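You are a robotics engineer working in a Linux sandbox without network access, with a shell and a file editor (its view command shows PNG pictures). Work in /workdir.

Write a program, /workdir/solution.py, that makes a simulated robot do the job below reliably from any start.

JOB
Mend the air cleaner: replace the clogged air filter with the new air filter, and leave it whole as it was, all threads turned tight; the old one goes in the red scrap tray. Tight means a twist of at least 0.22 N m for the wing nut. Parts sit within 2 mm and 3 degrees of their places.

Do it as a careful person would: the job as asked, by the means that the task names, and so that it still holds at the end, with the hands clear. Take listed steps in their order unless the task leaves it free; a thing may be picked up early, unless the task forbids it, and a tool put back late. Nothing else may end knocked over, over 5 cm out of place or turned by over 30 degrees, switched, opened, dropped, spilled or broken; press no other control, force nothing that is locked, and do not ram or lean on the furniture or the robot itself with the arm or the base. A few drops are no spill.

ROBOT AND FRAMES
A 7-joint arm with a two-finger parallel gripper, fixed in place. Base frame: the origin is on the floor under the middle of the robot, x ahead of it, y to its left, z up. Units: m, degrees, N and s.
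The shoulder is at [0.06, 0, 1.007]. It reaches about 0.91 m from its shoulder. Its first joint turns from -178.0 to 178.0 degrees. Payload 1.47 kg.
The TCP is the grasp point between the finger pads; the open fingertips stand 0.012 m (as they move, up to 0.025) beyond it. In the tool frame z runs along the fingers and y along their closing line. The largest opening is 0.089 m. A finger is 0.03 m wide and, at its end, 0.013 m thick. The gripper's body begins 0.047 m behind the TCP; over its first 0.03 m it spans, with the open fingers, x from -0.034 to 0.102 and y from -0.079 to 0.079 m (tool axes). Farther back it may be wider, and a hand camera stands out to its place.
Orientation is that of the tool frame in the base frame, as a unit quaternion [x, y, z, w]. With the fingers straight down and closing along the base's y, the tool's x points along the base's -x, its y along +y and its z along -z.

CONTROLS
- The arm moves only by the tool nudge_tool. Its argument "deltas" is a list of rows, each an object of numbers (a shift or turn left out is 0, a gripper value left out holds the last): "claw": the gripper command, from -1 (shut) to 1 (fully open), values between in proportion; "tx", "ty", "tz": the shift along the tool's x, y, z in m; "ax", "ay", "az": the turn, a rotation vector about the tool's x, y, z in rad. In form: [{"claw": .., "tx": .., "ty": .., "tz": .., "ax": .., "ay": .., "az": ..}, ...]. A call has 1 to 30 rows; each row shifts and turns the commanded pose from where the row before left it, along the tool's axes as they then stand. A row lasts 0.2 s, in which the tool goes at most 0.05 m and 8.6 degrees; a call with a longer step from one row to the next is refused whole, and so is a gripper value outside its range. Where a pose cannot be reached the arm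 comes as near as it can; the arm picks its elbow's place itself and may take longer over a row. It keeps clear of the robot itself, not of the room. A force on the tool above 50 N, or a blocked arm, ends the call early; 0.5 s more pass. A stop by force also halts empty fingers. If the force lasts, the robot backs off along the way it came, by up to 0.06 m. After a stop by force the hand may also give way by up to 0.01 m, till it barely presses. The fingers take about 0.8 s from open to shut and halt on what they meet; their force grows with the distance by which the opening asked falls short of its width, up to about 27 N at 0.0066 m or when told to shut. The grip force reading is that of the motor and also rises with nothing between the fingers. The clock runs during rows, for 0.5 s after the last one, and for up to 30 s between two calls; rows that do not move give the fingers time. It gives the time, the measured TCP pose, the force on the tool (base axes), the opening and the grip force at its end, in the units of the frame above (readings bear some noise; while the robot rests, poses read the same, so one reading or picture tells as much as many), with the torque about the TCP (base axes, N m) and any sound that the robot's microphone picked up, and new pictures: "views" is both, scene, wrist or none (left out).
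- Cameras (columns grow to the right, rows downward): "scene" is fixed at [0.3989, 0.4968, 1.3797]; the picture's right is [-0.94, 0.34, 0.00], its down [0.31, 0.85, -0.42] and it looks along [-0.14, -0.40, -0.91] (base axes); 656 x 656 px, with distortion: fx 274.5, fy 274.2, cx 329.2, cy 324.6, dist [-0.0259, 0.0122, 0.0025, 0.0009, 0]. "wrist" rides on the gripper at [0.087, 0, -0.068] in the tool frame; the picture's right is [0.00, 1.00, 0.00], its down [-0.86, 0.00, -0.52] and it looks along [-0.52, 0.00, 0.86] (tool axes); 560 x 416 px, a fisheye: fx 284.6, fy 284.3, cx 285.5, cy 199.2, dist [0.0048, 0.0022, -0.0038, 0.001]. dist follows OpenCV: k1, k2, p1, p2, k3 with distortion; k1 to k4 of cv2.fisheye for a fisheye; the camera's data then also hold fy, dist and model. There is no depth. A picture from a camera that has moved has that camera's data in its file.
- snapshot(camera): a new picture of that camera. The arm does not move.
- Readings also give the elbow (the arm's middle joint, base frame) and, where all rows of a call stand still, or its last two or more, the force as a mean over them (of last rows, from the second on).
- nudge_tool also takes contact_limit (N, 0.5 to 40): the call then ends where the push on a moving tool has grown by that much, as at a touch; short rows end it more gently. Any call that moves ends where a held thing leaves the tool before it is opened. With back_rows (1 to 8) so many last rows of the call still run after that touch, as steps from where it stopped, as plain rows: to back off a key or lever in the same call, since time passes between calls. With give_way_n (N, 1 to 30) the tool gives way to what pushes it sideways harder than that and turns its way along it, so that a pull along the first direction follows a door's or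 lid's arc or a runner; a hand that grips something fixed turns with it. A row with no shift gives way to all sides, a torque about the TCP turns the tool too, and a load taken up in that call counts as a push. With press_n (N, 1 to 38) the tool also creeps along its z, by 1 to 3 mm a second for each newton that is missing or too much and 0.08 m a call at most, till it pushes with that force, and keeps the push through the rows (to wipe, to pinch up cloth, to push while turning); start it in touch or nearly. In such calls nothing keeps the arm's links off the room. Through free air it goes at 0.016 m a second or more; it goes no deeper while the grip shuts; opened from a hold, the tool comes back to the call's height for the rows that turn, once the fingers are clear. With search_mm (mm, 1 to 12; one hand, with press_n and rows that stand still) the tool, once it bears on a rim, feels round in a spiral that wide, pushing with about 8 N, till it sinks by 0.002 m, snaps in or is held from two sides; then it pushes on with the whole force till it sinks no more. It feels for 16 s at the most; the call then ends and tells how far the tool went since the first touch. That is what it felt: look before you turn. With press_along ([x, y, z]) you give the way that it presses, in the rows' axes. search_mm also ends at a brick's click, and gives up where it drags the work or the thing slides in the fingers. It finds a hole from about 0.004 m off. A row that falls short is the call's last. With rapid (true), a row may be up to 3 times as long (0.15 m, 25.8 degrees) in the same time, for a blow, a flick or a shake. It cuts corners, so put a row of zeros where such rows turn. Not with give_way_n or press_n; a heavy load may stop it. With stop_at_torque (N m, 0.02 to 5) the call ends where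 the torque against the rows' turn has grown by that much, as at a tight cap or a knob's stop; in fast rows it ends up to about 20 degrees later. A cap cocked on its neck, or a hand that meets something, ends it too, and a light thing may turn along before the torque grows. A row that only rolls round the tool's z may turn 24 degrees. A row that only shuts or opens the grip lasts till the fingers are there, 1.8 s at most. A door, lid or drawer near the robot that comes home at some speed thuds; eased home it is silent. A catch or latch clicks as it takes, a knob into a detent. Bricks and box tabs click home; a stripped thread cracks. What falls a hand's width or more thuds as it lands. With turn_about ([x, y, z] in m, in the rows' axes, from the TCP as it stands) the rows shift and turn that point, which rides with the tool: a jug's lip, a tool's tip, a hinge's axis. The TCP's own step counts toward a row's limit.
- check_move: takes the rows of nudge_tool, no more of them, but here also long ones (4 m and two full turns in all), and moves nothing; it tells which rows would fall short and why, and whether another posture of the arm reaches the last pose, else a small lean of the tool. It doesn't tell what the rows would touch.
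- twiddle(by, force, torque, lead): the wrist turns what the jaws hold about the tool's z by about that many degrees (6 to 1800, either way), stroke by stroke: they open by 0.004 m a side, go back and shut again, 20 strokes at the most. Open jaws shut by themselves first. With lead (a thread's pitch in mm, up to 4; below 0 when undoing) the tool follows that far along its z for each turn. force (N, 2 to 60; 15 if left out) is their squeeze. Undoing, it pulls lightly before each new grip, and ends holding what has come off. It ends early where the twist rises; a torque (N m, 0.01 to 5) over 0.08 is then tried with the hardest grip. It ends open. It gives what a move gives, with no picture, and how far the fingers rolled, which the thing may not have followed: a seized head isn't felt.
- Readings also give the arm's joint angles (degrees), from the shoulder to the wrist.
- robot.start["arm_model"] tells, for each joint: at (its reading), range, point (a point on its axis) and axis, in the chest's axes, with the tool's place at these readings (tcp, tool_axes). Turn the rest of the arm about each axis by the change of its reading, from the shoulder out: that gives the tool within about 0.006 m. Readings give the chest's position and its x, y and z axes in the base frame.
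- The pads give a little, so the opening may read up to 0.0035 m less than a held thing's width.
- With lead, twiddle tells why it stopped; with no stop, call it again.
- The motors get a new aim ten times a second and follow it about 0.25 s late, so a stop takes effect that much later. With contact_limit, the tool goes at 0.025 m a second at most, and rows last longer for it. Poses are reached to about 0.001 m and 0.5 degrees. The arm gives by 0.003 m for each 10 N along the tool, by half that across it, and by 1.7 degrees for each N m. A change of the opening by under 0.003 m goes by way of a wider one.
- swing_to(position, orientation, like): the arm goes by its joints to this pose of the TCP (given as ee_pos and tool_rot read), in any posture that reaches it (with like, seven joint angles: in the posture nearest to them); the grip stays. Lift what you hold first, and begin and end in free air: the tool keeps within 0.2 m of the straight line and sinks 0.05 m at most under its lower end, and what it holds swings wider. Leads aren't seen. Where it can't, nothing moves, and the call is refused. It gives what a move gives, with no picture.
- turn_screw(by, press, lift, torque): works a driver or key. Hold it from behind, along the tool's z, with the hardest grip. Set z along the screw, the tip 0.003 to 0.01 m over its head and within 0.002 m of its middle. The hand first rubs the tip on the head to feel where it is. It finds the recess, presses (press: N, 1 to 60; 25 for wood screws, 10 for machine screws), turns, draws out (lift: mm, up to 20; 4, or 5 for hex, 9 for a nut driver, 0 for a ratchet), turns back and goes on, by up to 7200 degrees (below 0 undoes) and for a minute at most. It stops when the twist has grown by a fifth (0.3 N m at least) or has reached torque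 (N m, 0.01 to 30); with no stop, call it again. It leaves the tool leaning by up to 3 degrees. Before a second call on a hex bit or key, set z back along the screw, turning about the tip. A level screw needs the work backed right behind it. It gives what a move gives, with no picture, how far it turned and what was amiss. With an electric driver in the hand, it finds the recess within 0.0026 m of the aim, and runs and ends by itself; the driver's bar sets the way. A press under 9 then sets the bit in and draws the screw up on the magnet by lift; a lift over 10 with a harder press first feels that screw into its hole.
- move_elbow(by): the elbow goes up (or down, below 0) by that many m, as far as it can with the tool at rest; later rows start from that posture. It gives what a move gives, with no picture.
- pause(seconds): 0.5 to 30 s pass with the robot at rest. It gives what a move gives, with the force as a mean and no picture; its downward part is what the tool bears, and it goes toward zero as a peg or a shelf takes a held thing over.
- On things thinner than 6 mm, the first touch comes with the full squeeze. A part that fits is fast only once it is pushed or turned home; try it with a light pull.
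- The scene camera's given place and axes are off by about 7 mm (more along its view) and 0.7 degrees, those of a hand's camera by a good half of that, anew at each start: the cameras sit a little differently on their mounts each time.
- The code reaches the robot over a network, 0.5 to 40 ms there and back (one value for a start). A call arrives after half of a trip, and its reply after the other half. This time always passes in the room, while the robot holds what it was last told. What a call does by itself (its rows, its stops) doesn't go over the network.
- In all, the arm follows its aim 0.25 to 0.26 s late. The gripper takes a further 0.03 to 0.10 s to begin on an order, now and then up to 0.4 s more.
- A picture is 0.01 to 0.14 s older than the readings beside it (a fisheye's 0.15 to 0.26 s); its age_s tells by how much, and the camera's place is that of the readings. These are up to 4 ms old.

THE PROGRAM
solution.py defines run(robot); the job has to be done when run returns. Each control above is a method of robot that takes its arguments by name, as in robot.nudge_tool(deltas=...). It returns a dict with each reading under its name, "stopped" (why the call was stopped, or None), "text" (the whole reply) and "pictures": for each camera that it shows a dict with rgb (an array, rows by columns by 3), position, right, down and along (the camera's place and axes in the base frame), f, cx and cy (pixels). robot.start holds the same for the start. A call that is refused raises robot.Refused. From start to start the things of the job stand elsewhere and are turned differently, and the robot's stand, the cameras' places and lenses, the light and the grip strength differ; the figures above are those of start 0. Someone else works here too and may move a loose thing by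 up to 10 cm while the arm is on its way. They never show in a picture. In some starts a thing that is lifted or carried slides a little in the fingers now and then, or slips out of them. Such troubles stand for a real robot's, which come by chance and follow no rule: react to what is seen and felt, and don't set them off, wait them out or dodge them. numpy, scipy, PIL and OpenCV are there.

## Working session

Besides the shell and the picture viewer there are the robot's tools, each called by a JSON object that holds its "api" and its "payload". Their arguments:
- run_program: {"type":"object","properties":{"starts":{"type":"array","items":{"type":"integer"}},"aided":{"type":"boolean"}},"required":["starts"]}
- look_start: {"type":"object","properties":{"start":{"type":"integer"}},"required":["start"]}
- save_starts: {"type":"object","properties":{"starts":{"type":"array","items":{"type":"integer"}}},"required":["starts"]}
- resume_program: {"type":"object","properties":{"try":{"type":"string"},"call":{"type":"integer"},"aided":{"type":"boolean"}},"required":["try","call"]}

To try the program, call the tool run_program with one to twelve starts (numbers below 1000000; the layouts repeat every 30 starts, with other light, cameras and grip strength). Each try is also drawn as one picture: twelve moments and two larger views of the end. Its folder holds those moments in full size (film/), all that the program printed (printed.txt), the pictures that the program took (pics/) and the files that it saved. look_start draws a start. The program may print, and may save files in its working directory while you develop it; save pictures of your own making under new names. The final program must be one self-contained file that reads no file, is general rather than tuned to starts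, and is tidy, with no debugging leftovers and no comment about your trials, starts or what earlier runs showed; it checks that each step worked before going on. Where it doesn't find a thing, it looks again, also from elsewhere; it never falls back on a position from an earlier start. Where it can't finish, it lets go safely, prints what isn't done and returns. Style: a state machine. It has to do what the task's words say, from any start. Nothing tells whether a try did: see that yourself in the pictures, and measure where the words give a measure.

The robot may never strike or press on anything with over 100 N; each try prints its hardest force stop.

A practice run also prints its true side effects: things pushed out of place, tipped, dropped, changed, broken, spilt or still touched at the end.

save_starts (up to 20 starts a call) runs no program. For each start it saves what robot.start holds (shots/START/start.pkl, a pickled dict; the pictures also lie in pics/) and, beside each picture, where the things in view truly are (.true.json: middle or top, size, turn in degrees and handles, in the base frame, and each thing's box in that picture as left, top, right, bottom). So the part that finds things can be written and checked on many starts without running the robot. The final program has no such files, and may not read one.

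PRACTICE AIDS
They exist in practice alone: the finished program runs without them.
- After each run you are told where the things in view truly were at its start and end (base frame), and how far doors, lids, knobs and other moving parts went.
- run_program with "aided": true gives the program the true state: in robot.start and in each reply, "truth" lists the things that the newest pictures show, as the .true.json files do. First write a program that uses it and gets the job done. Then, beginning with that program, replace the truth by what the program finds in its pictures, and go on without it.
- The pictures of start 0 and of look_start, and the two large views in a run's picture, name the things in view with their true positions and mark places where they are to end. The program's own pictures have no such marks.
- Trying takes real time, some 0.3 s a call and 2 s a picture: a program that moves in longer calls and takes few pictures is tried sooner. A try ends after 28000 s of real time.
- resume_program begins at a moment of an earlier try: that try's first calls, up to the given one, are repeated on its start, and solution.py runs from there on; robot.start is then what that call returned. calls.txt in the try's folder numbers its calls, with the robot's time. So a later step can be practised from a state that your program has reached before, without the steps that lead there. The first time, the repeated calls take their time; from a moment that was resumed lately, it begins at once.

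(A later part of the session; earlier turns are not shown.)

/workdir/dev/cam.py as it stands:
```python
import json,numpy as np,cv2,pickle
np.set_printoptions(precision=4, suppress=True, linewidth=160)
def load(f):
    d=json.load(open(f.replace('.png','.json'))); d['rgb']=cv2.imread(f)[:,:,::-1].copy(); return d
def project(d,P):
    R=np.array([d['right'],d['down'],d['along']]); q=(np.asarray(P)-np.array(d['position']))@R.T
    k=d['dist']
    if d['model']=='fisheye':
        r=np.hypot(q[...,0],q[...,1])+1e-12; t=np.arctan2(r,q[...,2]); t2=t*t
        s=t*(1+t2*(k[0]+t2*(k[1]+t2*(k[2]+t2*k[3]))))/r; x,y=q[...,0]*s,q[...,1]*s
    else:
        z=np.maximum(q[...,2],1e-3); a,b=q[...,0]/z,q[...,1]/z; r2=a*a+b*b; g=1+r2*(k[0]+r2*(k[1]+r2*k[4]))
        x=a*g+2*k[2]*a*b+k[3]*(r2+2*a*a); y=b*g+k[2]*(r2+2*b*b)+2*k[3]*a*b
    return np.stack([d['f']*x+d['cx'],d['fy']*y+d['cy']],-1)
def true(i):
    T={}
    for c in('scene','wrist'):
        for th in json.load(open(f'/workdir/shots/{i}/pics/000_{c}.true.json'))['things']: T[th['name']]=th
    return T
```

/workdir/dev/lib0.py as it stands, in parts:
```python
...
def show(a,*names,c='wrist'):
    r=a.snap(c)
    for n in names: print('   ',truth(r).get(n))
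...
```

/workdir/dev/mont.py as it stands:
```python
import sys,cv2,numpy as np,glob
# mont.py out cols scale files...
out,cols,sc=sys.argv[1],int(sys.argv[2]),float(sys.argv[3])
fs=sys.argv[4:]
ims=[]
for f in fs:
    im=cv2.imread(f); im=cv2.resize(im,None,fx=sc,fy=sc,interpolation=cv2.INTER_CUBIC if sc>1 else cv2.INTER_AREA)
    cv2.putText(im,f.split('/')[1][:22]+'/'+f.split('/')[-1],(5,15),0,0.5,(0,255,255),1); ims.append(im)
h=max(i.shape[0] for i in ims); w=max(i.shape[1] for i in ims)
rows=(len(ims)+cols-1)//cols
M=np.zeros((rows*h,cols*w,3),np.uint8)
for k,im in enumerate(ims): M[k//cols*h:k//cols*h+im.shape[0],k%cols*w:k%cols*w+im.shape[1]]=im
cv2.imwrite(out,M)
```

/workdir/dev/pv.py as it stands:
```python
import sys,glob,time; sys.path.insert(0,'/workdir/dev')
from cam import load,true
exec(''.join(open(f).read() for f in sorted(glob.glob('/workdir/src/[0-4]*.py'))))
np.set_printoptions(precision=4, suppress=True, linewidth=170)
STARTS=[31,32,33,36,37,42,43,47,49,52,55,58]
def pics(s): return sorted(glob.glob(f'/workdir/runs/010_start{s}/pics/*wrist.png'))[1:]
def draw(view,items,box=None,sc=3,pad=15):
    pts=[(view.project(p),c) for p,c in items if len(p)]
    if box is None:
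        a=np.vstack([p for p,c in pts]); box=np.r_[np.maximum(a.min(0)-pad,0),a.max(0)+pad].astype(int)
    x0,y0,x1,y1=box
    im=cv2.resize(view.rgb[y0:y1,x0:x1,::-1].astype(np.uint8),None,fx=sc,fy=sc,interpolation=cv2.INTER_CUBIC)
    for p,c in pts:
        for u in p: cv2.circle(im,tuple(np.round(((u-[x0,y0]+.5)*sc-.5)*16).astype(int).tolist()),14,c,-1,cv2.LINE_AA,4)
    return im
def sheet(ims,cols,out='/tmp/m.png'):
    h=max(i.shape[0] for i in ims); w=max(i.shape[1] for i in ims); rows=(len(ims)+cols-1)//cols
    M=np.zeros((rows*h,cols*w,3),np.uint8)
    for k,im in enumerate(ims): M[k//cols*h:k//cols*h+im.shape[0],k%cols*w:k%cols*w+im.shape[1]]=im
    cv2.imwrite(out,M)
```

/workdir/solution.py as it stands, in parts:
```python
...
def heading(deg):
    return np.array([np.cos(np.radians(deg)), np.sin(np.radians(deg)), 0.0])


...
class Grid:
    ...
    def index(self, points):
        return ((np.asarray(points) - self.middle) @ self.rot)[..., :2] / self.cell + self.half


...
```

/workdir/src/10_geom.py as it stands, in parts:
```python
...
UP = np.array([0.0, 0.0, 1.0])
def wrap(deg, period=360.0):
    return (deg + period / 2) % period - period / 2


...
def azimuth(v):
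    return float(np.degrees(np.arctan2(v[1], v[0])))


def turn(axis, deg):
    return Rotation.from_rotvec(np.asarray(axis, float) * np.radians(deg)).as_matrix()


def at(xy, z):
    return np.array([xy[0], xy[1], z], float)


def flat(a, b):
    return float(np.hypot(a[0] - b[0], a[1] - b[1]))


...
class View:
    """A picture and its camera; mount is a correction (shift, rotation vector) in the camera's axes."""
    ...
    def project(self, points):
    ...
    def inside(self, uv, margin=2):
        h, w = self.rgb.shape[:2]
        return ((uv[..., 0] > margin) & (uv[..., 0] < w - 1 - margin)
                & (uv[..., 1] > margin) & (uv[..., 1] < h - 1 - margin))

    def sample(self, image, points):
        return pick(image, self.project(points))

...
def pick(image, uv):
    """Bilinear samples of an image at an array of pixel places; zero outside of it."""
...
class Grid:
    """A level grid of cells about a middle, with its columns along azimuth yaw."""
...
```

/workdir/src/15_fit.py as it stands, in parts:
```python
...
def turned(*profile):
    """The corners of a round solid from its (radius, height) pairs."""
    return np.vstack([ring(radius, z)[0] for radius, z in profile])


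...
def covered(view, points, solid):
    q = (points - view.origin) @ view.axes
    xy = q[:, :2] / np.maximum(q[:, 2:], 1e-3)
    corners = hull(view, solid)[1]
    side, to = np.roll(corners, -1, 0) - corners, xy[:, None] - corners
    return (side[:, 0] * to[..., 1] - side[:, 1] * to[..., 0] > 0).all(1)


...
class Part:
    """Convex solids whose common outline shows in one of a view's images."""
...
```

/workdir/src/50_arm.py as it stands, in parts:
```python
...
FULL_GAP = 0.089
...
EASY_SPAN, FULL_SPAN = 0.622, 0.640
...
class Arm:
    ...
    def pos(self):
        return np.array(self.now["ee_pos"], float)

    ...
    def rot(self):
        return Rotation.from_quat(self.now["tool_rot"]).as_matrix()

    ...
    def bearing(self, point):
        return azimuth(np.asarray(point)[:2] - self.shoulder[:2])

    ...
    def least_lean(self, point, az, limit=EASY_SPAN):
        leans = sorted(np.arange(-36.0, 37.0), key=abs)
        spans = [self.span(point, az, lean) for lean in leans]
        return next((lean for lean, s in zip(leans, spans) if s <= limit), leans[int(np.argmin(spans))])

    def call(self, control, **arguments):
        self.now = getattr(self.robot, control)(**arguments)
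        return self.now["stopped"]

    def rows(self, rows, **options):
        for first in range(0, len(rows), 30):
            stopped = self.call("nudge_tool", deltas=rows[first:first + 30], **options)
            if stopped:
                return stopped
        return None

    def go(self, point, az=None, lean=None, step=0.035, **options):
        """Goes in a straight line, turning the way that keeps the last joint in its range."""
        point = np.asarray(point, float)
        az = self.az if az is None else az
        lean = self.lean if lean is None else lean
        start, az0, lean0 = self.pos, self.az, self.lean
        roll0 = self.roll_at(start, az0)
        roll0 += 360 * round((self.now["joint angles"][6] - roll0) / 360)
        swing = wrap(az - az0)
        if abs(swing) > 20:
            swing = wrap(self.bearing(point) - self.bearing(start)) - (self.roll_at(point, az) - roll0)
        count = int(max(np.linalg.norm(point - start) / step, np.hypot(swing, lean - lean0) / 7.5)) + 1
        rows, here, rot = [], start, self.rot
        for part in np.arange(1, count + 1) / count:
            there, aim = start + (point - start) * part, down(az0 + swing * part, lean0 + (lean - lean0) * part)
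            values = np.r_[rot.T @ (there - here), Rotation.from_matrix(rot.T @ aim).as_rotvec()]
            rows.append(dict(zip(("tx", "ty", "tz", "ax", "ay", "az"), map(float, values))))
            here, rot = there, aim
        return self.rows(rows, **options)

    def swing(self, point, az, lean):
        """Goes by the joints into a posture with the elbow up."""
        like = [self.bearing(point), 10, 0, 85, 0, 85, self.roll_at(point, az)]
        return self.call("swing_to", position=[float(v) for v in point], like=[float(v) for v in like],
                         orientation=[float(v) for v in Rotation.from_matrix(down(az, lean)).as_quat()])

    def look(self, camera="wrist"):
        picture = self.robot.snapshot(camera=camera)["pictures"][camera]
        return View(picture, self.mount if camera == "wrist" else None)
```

View /tmp/m.png

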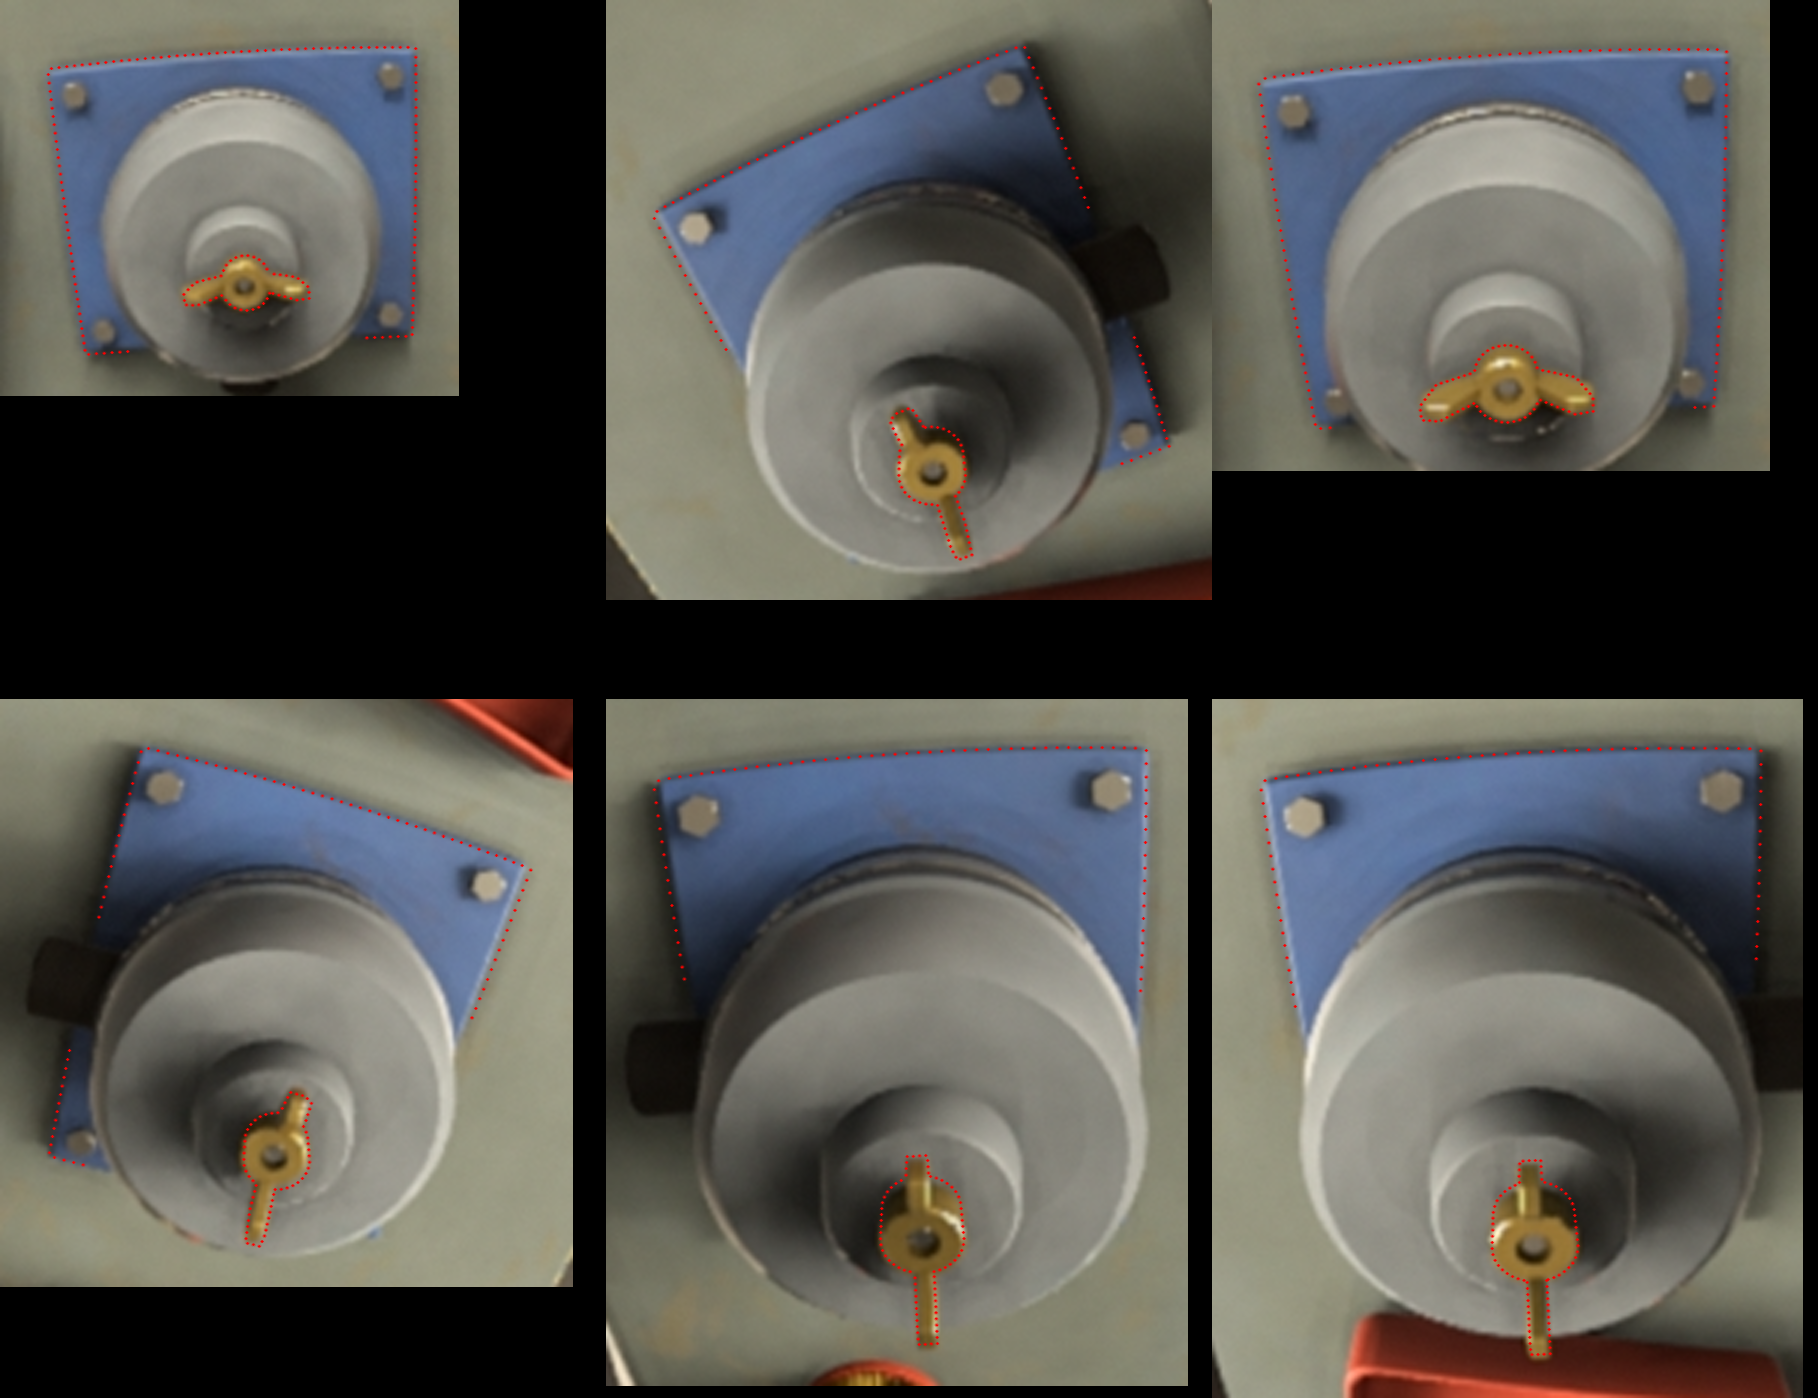

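```bash
cd /workdir && cat > /tmp/t2.py <<'E'
exec(open('/tmp/t1.py').read().split("if __name__")[0])
import pickle; C=pickle.load(open('/tmp/cal.pkl','rb'))
for s in (31,33,36,47):
    x=C[s]; print(s)
    for f in pics(s)[1:8]:
        v=View(load(f),x[:6]); o=[]
        for p,z,yw in((plate,.74,x[8]),(nut,.842,x[9])):
            y,q=fit(lambda u,v,p:(turn(UP,u[2]),at(u,z)),[(v,p)],[x[6],x[7],yw],[.005,.005,5],(3,2,2))
            o+=[*((y[:2]-x[6:8])*1e3),y[2]-yw,q]
        print('  ',f[-13:],np.round(o,2),load(f)['age_s'])
E
python /tmp/t2.py; cat runs/010_start33/calls.txt | cut -c1-150 | head -30; cat runs/010_start33/printed.txt
```

```text
31
   006_wrist.png [-0.48 -0.05  0.02  0.96 -0.44  0.25 -0.17  0.98] 0.157
   008_wrist.png [ 0.35 -0.05  0.01  0.84  0.18 -0.77 -1.18  0.71] 0.183
   011_wrist.png [ 0.1  -0.68 -0.07  0.97 -0.15 -0.18  0.52  0.84] 0.166
   013_wrist.png [-0.61  0.43  0.51  0.86 -1.22  0.13  1.68  0.73] 0.155
   015_wrist.png [ 0.35  0.65 -0.1   0.99  0.65 -0.42  0.45  0.88] 0.178
   018_wrist.png [-0.47 -0.54  0.07  0.78  0.12  0.28 -0.26  0.73] 0.168
   020_wrist.png [-3.03  1.82  0.35  0.98 -2.07  1.07  0.27  0.82] 0.181
33
   006_wrist.png [ 0.25 -0.18  0.01  0.95  0.55  0.44  0.06  0.91] 0.227
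   008_wrist.png [ 1.69  1.73 -0.68  0.96  1.32  0.66 -0.89  0.74] 0.232
   011_wrist.png [-0.04 -0.45  0.28  0.99 -0.05 -0.3   0.86  0.94] 0.226
   013_wrist.png [-3.74  0.45  1.34  0.79 -4.3   0.27  2.46  0.87] 0.231
   015_wrist.png [-0.85  0.07 -0.73  0.84 -0.72  0.07 -0.29  0.83] 0.242
   018_wrist.png [ 0.13  0.67 -0.47  0.81 -0.35 -0.05 -0.35  0.78] 0.253
   020_wrist.png [-4.23 -3.26  0.97  1.   -2.97 -2.6   1.97  0.92] 0.248
36
   006_wrist.png [ 0.54 -0.69 -0.04  0.95 -0.43 -0.69  1.02  0.82] 0.221
   008_wrist.png [ 0.82 -1.31 -0.15  0.89  0.71 -2.15  0.35  0.68] 0.213
   011_wrist.png [-0.09  0.24  0.26  0.93 -0.37  0.34  1.04  0.88] 0.219
   013_wrist.png [-0.79 -1.1  -0.05  0.82 -0.42 -0.81  0.36  0.83] 0.235
   016_wrist.png [-0.21  1.19  0.02  0.84  0.33 -0.18  0.31  0.73] 0.229
   019_wrist.png [ 0.29  0.48 -0.12  0.82 -0.04  0.17 -0.09  0.56] 0.231
   021_wrist.png [-3.03  6.94  0.45  0.77 -3.26  5.5   1.06  0.74] 0.222
47
   006_wrist.png [ 0.19  1.92  0.01  0.9   0.91  1.62 -0.33  0.76] 0.185
   008_wrist.png [-0.76  0.06 -0.06  0.97  0.01 -0.31  1.45  0.72] 0.201
   011_wrist.png [-0.55  1.34  0.48  0.89  0.01  1.47  0.39  0.78] 0.206
   013_wrist.png [ 0.18 -0.07  0.04  1.   -0.51 -0.53 -0.04  0.94] 0.178
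   015_wrist.png [ 1.07  0.02 -0.21  0.92  0.62 -1.23  0.1   0.82] 0.209
   018_wrist.png [-0.33 -1.28 -0.41  0.9   0.09 -0.15 -0.25  0.78] 0.178
   022_wrist.png [ 1.67 -3.88  0.16  0.85  0.17 -3.17  1.36  0.83] 0.193
1 1.2 s nudge_tool
2 3.8 s swing_to
3 3.8 s snapshot
4 5.9 s nudge_tool
5 5.9 s snapshot
6 9.5 s nudge_tool
7 9.5 s snapshot
8 13.1 s nudge_tool
9 13.2 s snapshot
10 16.7 s nudge_tool
11 16.7 s snapshot
12 17.9 s nudge_tool
13 17.9 s snapshot
14 23.3 s nudge_tool
15 23.3 s snapshot
16 26.9 s nudge_tool
17 26.9 s snapshot
18 28.0 s nudge_tool
19 29.3 s nudge_tool
20 29.3 s snapshot
up 1.2 [0.1038 0.3813 1.1212] az 180.0 lean 0.0 [82.7, -17.4, 0.6, 109.3, 0.2, 88.0, -96.7] None
swing 3.8 [0.0283 0.5733 1.1008] az 93.0 lean 21.9 [83.1, 1.5, 10.2, 100.9, -0.4, 55.6, 0.4] None
over 5.9 [0.2306 0.617  1.028 ] az 74.6 lean 1.1 [72.6, 35.5, 3.4, 57.8, -2.0, 85.6, 0.9] None
cal 9.5 [0.2298 0.614  0.9511] az -35.5 lean 0.0 [84.5, 35.6, -15.1, 71.0, 9.1, 74.5, 105.2] None
cal 13.1 [0.23   0.6148 0.9496] az 74.8 lean 0.0 [72.3, 35.1, 3.3, 71.0, -2.0, 73.9, 0.8] None
cal 16.7 [0.2295 0.6151 0.9499] az 184.8 lean -0.1 [60.7, 36.5, 21.1, 71.0, -12.9, 74.6, -103.4] None
cal 17.9 [0.2318 0.6146 0.901 ] az 164.0 lean 0.2 [62.3, 38.1, 17.5, 75.7, -11.2, 68.3, -83.6] None
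cal 23.3 [0.2281 0.6155 0.9003] az -15.2 lean -0.1 [84.0, 37.1, -13.2, 76.8, 8.7, 67.0, 85.1] None
side 26.9 [0.4289 0.6148 0.9798] az 90.0 lean 14.8 [53.8, 43.2, 5.3, 56.9, 4.5, 67.6, -34.0] None
filt 29.3 [0.3726 0.5958 0.8599] az 90.0 lean 0.0 [60.5, 47.4, 3.0, 65.2, -2.3, 67.5, -26.5] None
```

```bash
cd /workdir && python dev/mont.py /tmp/m.png 4 0.85 $(ls runs/007_start0/pics/*wrist.png | tail -15) runs/006_start0/pics/140_wrist.png; cat dev/lib0.py | sed -n 1,200p | head -90
```

```text
import numpy as np, cv2
from scipy.spatial.transform import Rotation as Rot
np.set_printoptions(precision=4, suppress=True, linewidth=160)

def down(az, lean=0.0):
    """tool pointing down with its x (the camera side) toward azimuth az (deg); lean tips the fingers toward +x"""
    a=np.radians(az); x=np.array([np.cos(a),np.sin(a),0]); z=np.array([0,0,-1.]); y=np.cross(z,x)
    return np.column_stack([x,y,z])@Rot.from_rotvec([0,np.radians(lean),0]).as_matrix()

class Arm:
    def __init__(s,robot):
        s.r=robot; s.last=robot.start; s.n=0
    @property
    def p(s): return np.array(s.last['ee_pos'])
    @property
    def R(s): return Rot.from_quat(s.last['tool_rot']).as_matrix()
    def note(s,tag,res,full=False):
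        s.n+=1
        if 'ee_pos' in res: s.last=res
        if full: print(f'[{s.n}] {tag}:',res['text'])
        else:
            r=s.last
            print(f"[{s.n}] {tag}: t={r['t']} p={r['ee_pos']} F={r['contact_force']} T={r['ft_torque']} gap={r['finger_gap']} ff={r['finger_force']} q={r['joint angles']} stop={res['stopped']}")
        return res
    def call(s,name,full=True,**k):
        return s.note(name+str({a:b for a,b in k.items() if a!='deltas'}),getattr(s.r,name)(**k),full)
    def rows(s,p,R,step=0.04,turn=8.0):
        p0,R0=s.p,s.R
        rv=Rot.from_matrix(R0.T@R).as_rotvec()
        n=int(max(1,np.ceil(np.linalg.norm(p-p0)/step),np.ceil(np.degrees(np.linalg.norm(rv))/turn)))
        out=[]
        for i in range(n):
            Ri=R0@Rot.from_rotvec(rv*i/n).as_matrix()
            d=Ri.T@(p-p0)/n
            out.append(dict(tx=d[0],ty=d[1],tz=d[2],ax=rv[0]/n,ay=rv[1]/n,az=rv[2]/n))
        return [{k:float(v) for k,v in r.items()} for r in out]
    def go(s,p,R=None,step=0.04,claw=None,full=False,**k):
        p=np.array(p,float); R=s.R if R is None else R
        rows=s.rows(p,R,step)
        if claw is not None: rows[0]['claw']=claw
        for i in range(0,len(rows),30):
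            res=s.note(f'go {p} {k}',s.r.nudge_tool(deltas=rows[i:i+30],**k),full)
            if res['stopped']: break
        return res
    def grip(s,c,n=3,full=False):
        return s.note(f'grip {c}',s.r.nudge_tool(deltas=[{'claw':c}]+[{}]*n),full)
    def gap(s,g,**k): return s.grip(float(np.clip(g/0.089*2-1,-1,1)),**k)
    def snap(s,c='wrist'):
        res=s.r.snapshot(camera=c); s.n+=1; print(f'[{s.n}] snap',c); return res
    def yaw_to(s,az,p=None):
        """turn about the vertical the way that keeps joint 7 in range"""
        p=s.p if p is None else np.array(p,float)
        x=s.R[:,0]; cur=np.degrees(np.arctan2(x[1],x[0]))
        b0=np.degrees(np.arctan2(s.p[1],s.p[0]-.06)); b1=np.degrees(np.arctan2(p[1],p[0]-.06))
        w=lambda a:(a+180)%360-180
        q7=s.last['joint angles'][6]
        rel0=w(b0-cur); rel0+=360*np.round((q7-rel0)/360)
        rel1=w(b1-az)
        tot=(b1-rel1)-(b0-rel0)
        n=int(max(1,np.ceil(abs(tot)/120))); p0=s.p
        for i in range(1,n+1): s.go(p0+(p-p0)*i/n,down(cur+tot*i/n))
def truth(res): return {t['name']:t for t in res['truth']}
def roll(a,deg,step=20,dz=0,full=False,**k):
    n=int(np.ceil(abs(deg)/step))
    rows=[dict(az=float(np.radians(deg)/n),**({'tz':dz/n} if dz else {})) for _ in range(n)]
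    return a.note(f'roll {deg} {k}',a.r.nudge_tool(deltas=rows,**k),full)
def tz(a,d,n=3,**k):
    r=a.note(f'tz {d}',a.r.nudge_tool(deltas=[{'tz':d}]+[{}]*n,**k)); print('   mean',r.get('mean force')); return r
def show(a,*names,c='wrist'):
    r=a.snap(c)
    for n in names: print('   ',truth(r).get(n))
def settle(a,p,R=None):
    a.go(p,R)
    for i in range(3):
        if np.linalg.norm(a.p-np.array(p))<0.0003: break
        a.go(p,R)
```

View /tmp/m.png

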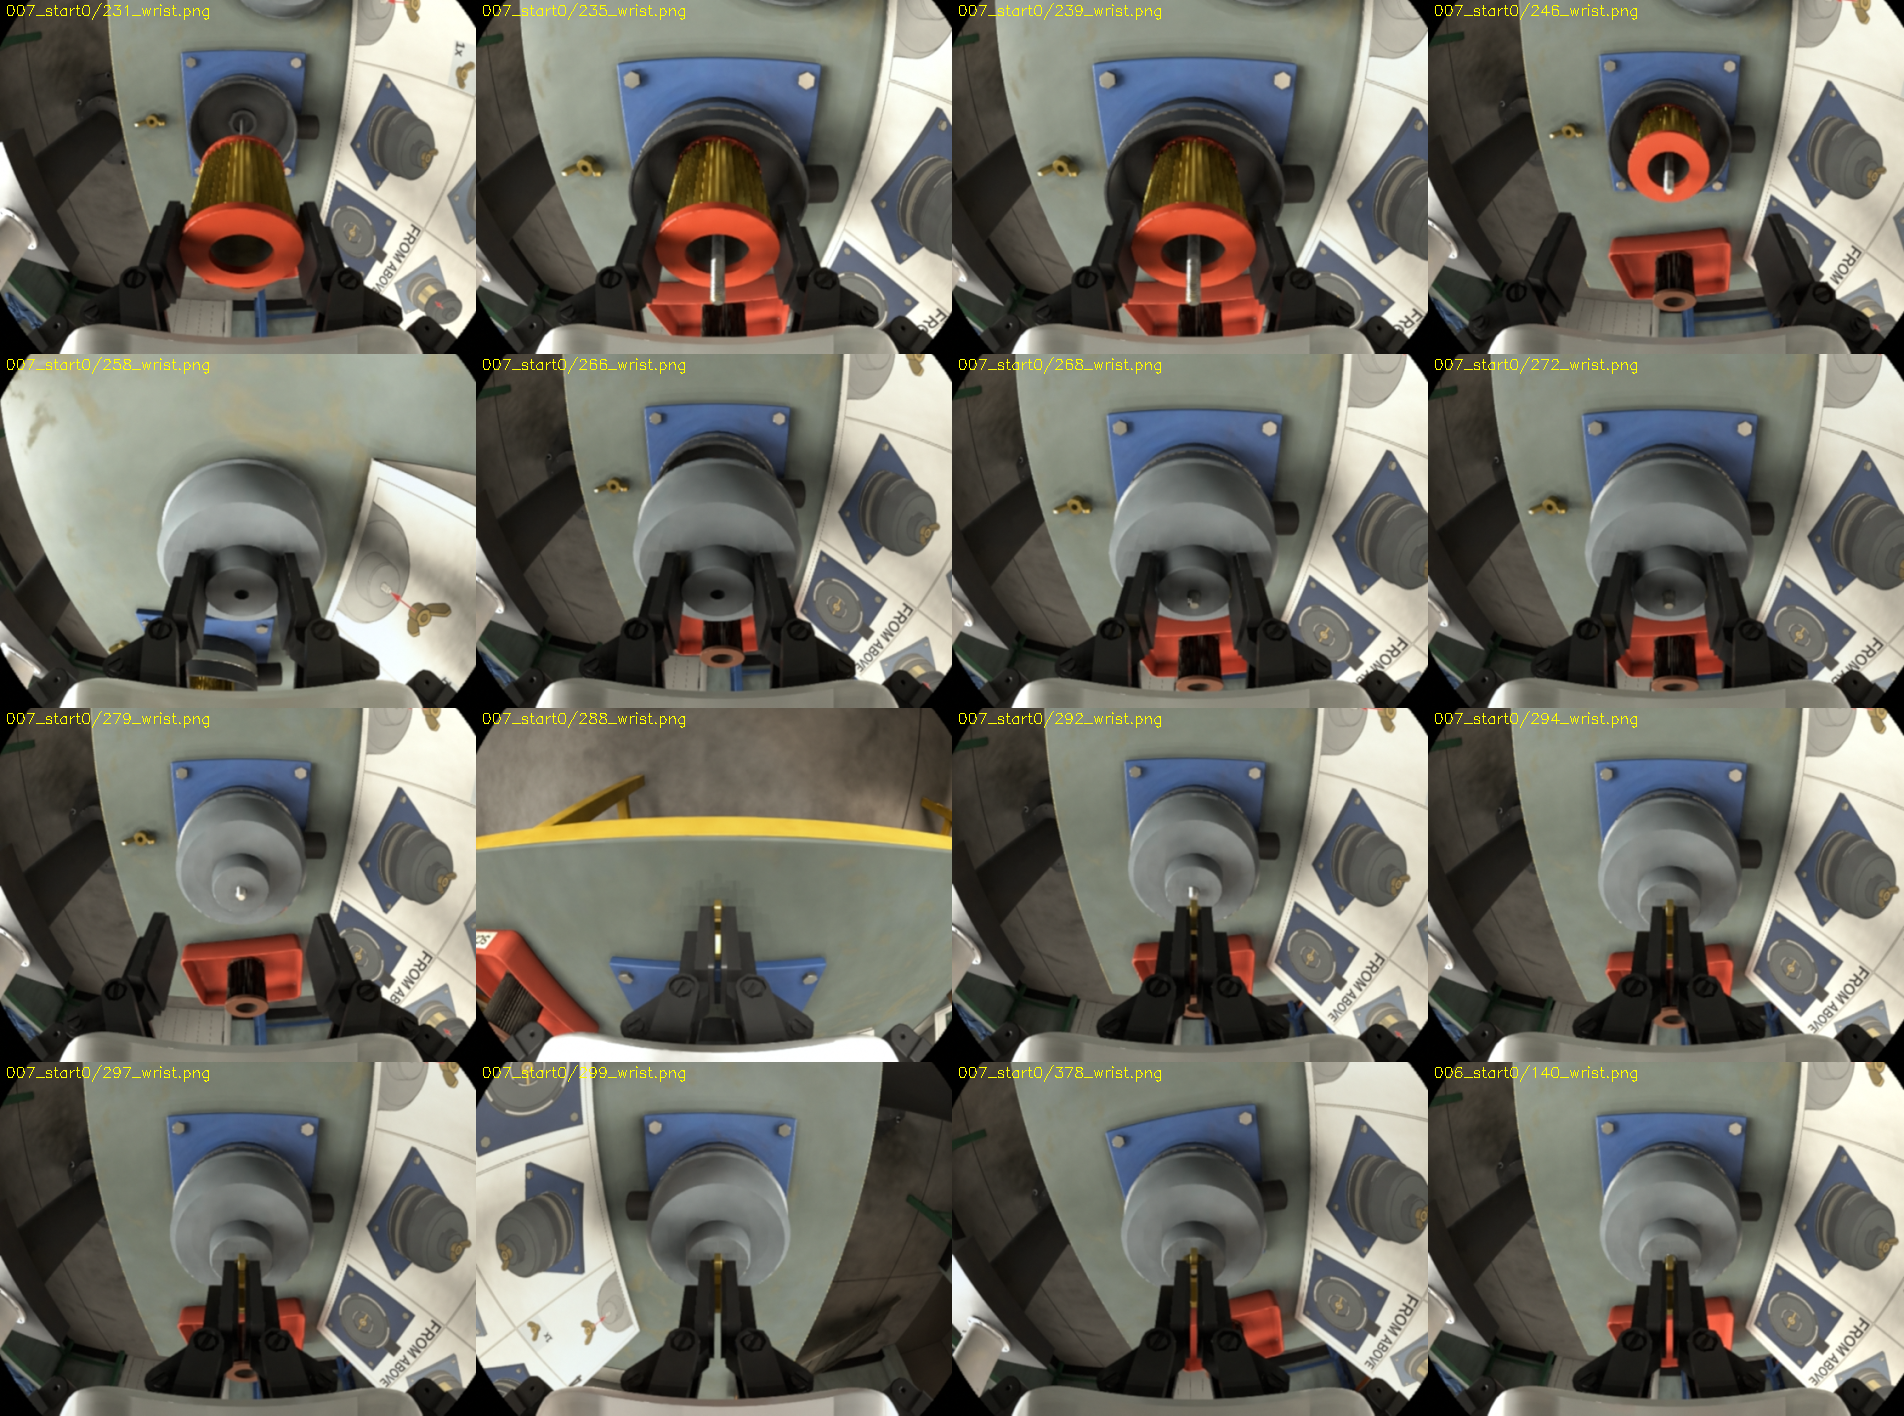

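```bash
cd /workdir && cat > src/00_head.py <<'E'
"""Replace the air cleaner's clogged filter with the new one and close the cleaner again."""

from functools import cached_property

import cv2
import numpy as np
from scipy import ndimage
from scipy.optimize import least_squares
from scipy.spatial.transform import Rotation

BENCH_Z = 0.74
TRAY_X, TRAY_Y, TRAY_H = 0.0625, 0.08, 0.032
PLATE_X, PLATE_Y, PLATE_H = 0.075, 0.065, 0.008
FILTER_R, FILTER_BORE, FILTER_H = 0.0285, 0.015, 0.07
COVER_R, KNOB_R, COVER_H = 0.052, 0.019, 0.055
HUB_R, HUB_H, WING_R, NUT_H = 0.0075, 0.010, 0.019, 0.018
FILTER_SEAT, COVER_SEAT, NUT_SEAT, STUD_TOP = 0.754, 0.787, 0.842, 0.8483
E
cat > src/20_find.py <<'E'


# ---------------------------------------------------------------- finding things

def peaks(view, votes, z, middle, half, cell, shape, yaws=(0.0,), count=3):
    """The best places of a flat shape at height z, as (score, place, yaw).

    votes is an image from 0 to 1; shape(x, y) gives masks, each with the weight of its mean vote.
    """
    grid, stencil = Grid(middle, half, cell), Grid((0, 0), 0.125, cell)
    points = grid.points(z)
    level = view.sample(votes, points) * view.shows(points)
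    scores = []
    for yaw in yaws:
        local = stencil.points(0.0) @ turn(UP, yaw)
        kernel = sum(weight * mask / mask.sum() for weight, mask in shape(local[..., 0], local[..., 1]))
        scores.append(cv2.filter2D(level.astype(np.float32), -1, kernel, borderType=cv2.BORDER_CONSTANT))
    best, which = np.max(scores, 0), np.argmax(scores, 0)
    found = []
    for _ in range(count):
        row, column = np.unravel_index(np.argmax(best), best.shape)
        found.append((float(best[row, column]), grid.place(column, row, BENCH_Z), float(yaws[which[row, column]])))
        best[np.hypot(grid.x - grid.x[row, column], grid.y - grid.y[row, column]) < 0.03] = -1
    return found


def tray_shape(x, y):
    out = np.maximum(abs(x) - TRAY_X, abs(y) - TRAY_Y)
    return (1.0, out < 0), (-0.6, (out > 0.003) & (out < 0.02))


def plate_shape(x, y):
    out = np.maximum(abs(x) - PLATE_X, abs(y) - PLATE_Y)
    return (1.0, (out < 0) & (out > -0.015)), (-1.0, (out > 0) & (out < 0.015)), (-0.3, np.hypot(x, y) < 0.03)


def ring_shape(x, y):
    r = np.hypot(x, y)
    return (1.0, (r > FILTER_BORE) & (r < FILTER_R)), (-0.5, r < FILTER_BORE - 0.003), (-0.5, abs(r - FILTER_R - 0.005) < 0.004)


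def find_trays(view, middle, half, count=1):
    return peaks(view, view.red, BENCH_Z + TRAY_H - 0.004, middle, half, 0.005, tray_shape, np.arange(0, 180, 6.0), count)


def find_cleaner(view, tray):
    """The cleaner's place and yaw, its plate's long side toward the tray; None if it does not show."""
    best = (0.5, None)
    for _, place, yaw in peaks(view, view.blue, BENCH_Z + PLATE_H, tray, 0.4, 0.003, plate_shape, np.arange(0, 180, 4.0)):
        toward = azimuth(tray - place)
        for side in (0, 90):
            guess = [place[0], place[1], toward + wrap(yaw + side - toward, 180)]
            pose, agrees = fit(standing(BENCH_Z), [(view, PLATE)], guess, [0.01, 0.01, 5], (8, 4, 2))
            top = view.project(at(pose, NUT_SEAT + HUB_H)) + np.mgrid[-10:11, -10:11].T
            if agrees > best[0] and 0.12 < flat(pose, tray) < 0.34 and pick(view.brass, top).sum() > 15:
                best = (agrees, pose)
    return best[1]


def standing(z):
    return lambda values, view, part: (turn(UP, values[2]), at(values, z))
E
cat > src/17_parts.py <<'E'


WING = np.array([(x, y, z) for x, z in ((0.006, 0.001), (0.016, 0.007), (WING_R, 0.017), (0.015, NUT_H), (0.006, 0.009))
                 for y in (-0.00175, 0.00175)])
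NUT = Part("warmth", 0.12, [turned((HUB_R, 0), (HUB_R, HUB_H)), WING, WING * [-1, -1, 1]])
PLATE = Part("blueness", 0.12, [box((-PLATE_X, PLATE_X), (-PLATE_Y, PLATE_Y), (0, PLATE_H))],
             hiders=[turned((0.055, 0.005), (0.056, 0.065), (0.05, 0.09), (0.024, 0.125)),
                     box((-0.016, 0.016), (0.04, 0.085), (0.005, 0.04))])
E
python - <<'E'
s=open('src/10_geom.py').read()
s=s.replace('''    def sample(self''','''    def shows(self, points, hiders=()):
        """Which of the points lie in the picture, clear of the hand and of the hiders."""
        seen = self.inside(self.project(points))
        for solid in self.fingers + list(hiders):
            seen[seen] = ~covered(self, points[seen], solid)
        return seen

    def sample(self''')
open('src/10_geom.py','w').write(s)
E
cat > /tmp/t3.py <<'E'
exec(open('/workdir/dev/pv.py').read())
def tray_true(T):
    return np.array(T['scrap']['top']) if 'scrap' in T else np.array(T['red scrap tray']['centre'])
for i in range(30):
    v=View(load(f'shots/{i}/pics/000_scene.png')); t=time.time()
    r=[f for f in find_trays(v,(0,0),1.0,5) if .3<flat(f[1],(.06,0))<.9]
    T=true(i)
    print(i,[(round(f[0],2),round(flat(f[1],tray_true(T)),3)) for f in r[:2]],round(time.time()-t,1),end=' | ' if i%3<2 else '\n')
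for s in STARTS:
    T=true(s%30); v=View(load(pics(s)[0])); t=time.time()
    sc,p,y=find_trays(v,tray_true(T),.3)[0]
    c=find_cleaner(v,p); C=T['air cleaner cover']
    print(s,round(sc,2),round(flat(p,tray_true(T)),3),None if c is None else (round(flat(c,C['centre']),4),round(wrap(c[2]-C['yaw']),1)),round(time.time()-t,1))
E
python /tmp/t3.py
```

```text
0 [(0.91, 0.009), (0.68, 0.029)] 0.7 | 1 [(0.91, 0.008), (0.63, 0.04)] 0.6 | 2 [(0.81, 0.004), (0.74, 0.033)] 0.6
3 [(0.96, 0.012), (0.67, 0.042)] 0.6 | 4 [(0.89, 0.013), (0.68, 0.026)] 0.6 | 5 [(0.97, 0.009), (0.67, 0.035)] 0.6
6 [(0.93, 0.007), (0.67, 0.033)] 0.6 | 7 [(0.82, 0.007), (0.8, 0.034)] 0.6 | 8 [(0.8, 0.026), (0.79, 0.041)] 0.6
9 [(0.95, 0.022), (0.68, 0.037)] 0.5 | 10 [(0.97, 0.01), (0.68, 0.041)] 0.7 | 11 [(0.97, 0.015), (0.69, 0.037)] 0.7
12 [(0.97, 0.008), (0.69, 0.038)] 0.7 | 13 [(0.94, 0.005), (0.66, 0.025)] 0.7 | 14 [(0.84, 0.013), (0.73, 0.026)] 0.7
15 [(0.92, 0.005), (0.68, 0.028)] 0.6 | 16 [(0.94, 0.013), (0.65, 0.032)] 0.7 | 17 [(0.92, 0.005), (0.7, 0.026)] 0.7
18 [(0.94, 0.016), (0.66, 0.034)] 0.6 | 19 [(0.97, 0.009), (0.68, 0.04)] 0.7 | 20 [(0.65, 0.025), (0.58, 0.025)] 0.8
21 [(0.88, 0.008), (0.67, 0.04)] 0.7 | 22 [(0.93, 0.01), (0.67, 0.023)] 0.6 | 23 [(0.83, 0.017), (0.73, 0.015)] 0.6
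24 [(0.66, 0.039), (0.57, 0.009)] 0.6 | 25 [(0.95, 0.018), (0.67, 0.019)] 0.7 | 26 [(0.98, 0.017), (0.7, 0.028)] 0.7
27 [(0.97, 0.008), (0.71, 0.025)] 0.7 | 28 [(0.98, 0.008), (0.69, 0.024)] 0.8 | 29 [(0.86, 0.023), (0.7, 0.045)] 0.7
31 0.96 0.005 (0.0036, np.float64(0.2)) 0.9
32 0.95 0.011 (0.007, np.float64(-0.1)) 0.8
33 0.97 0.005 (0.007, np.float64(-0.3)) 1.0
36 0.98 0.0 (0.0034, np.float64(-0.2)) 0.8
37 0.93 0.007 (0.0092, np.float64(0.3)) 0.8
42 0.98 0.007 (0.006, np.float64(-0.6)) 1.1
43 0.98 0.005 (0.0036, np.float64(-0.4)) 0.9
47 0.97 0.0 (0.0024, np.float64(0.1)) 0.9
49 0.99 0.005 (0.007, np.float64(-0.2)) 0.8
52 0.98 0.0 (0.0033, np.float64(0.0)) 0.8
55 0.96 0.0 (0.0037, np.float64(0.2)) 0.9
58 0.99 0.005 (0.0058, np.float64(0.5)) 0.9
```

```bash
cd /workdir && python - <<'E'
s=open('src/50_arm.py').read()
s=s.replace('''    def go(self, point, az=None, lean=None, step=0.035, **options):''','''    def go(self, point, az=None, lean=None, step=0.035, rest=2, **options):''')
s=s.replace("        return self.rows(rows, **options)\n\n    def swing","        return self.rows(rows + [{}] * rest, **options)\n\n    def swing")
s=s[:s.index("    def look(")]+'''    def look(self):
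        """A picture of the hand's camera, taken once the arm is at rest."""
        self.call("nudge_tool", deltas=[{}] * 2, views="wrist")
        half = self.gap / 2
        hand = [box((-0.04, 0.05), (-0.08, 0.08), (-0.06, -0.047))]
        for side in (-1, 1):
            hand.append(box((-0.016, 0.016), (side * (half - 0.001), side * (half + 0.016)), (-0.03, tips(self.gap) + 0.001)))
            hand.append(box((-0.02, 0.02), (side * (half + 0.004), side * (half + 0.04)), (-0.047, -0.018)))
        return View(self.now["pictures"]["wrist"], self.mount, [solid @ self.rot.T + self.pos for solid in hand])
'''
s=s.replace('''class Arm:''','''def tips(gap):
    """How far the fingertips stand beyond the TCP."""
    return float(np.interp(gap, [0.0, 0.04, 0.06, FULL_GAP], [0.025, 0.024, 0.021, 0.012]))


class Arm:''')
open('src/50_arm.py','w').write(s)
s=open('src/20_find.py').read()
s=s.replace("yaws=(0.0,), count=3):","yaws=(0.0,), count=3, apart=0.03):").replace("]) < 0.03] = -1","]) < apart] = -1")
s=s.replace("np.arange(0, 180, 6.0), count)","np.arange(0, 180, 6.0), count, 0.15)")
open('src/20_find.py','w').write(s)
E
cat > dev/e9.py <<'E'

def run(robot):
    import pickle
    a=Arm(robot); log=[]
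    def rep(tag,s=None): print(tag,a.now['t'],a.pos.round(4),'az %.1f lean %.1f'%(a.az,a.lean),np.round(a.now['joint angles']),'el %.3f'%a.now['elbow'][2],s or '')
    def look():
        p=a.pos; v=a.look(); log.append((v.picture,v.fingers,{k:a.now[k] for k in('ee_pos','tool_rot','finger_gap')})); print('  drift',((a.pos-p)*1e3).round(1)); return v
    v=View(robot.start['pictures']['scene'])
    tray=[f for f in find_trays(v,(0,0),1.0,4) if .3<flat(f[1],(.06,0))<.9][0][1]
    a.go(at(a.pos,max(a.pos[2],1.12)))
    b=a.bearing(tray)
    rep('swing',a.swing(at(tray,1.10)-heading(b)*.055,b,22))
    if abs(a.now['joint angles'][2])>8: rep('elbow',a.call('move_elbow',by=0.1))
    v=look()
    tray=find_trays(v,tray,.3)[0][1]; c=find_cleaner(v,tray); b=a.bearing(c)
    for z,rel in((1.02,0),(.96,130),(.90,90),(.90,0),(.90,-90),(.96,-130)):
        p=at(c,z); rep('cal',a.go(p,b-rel,a.least_lean(p,b-rel,FULL_SPAN))); look()
    pickle.dump(log,open('log.pkl','wb'))
E
cat src/*.py dev/e9.py > solution.py
```

```text
(no output)
```

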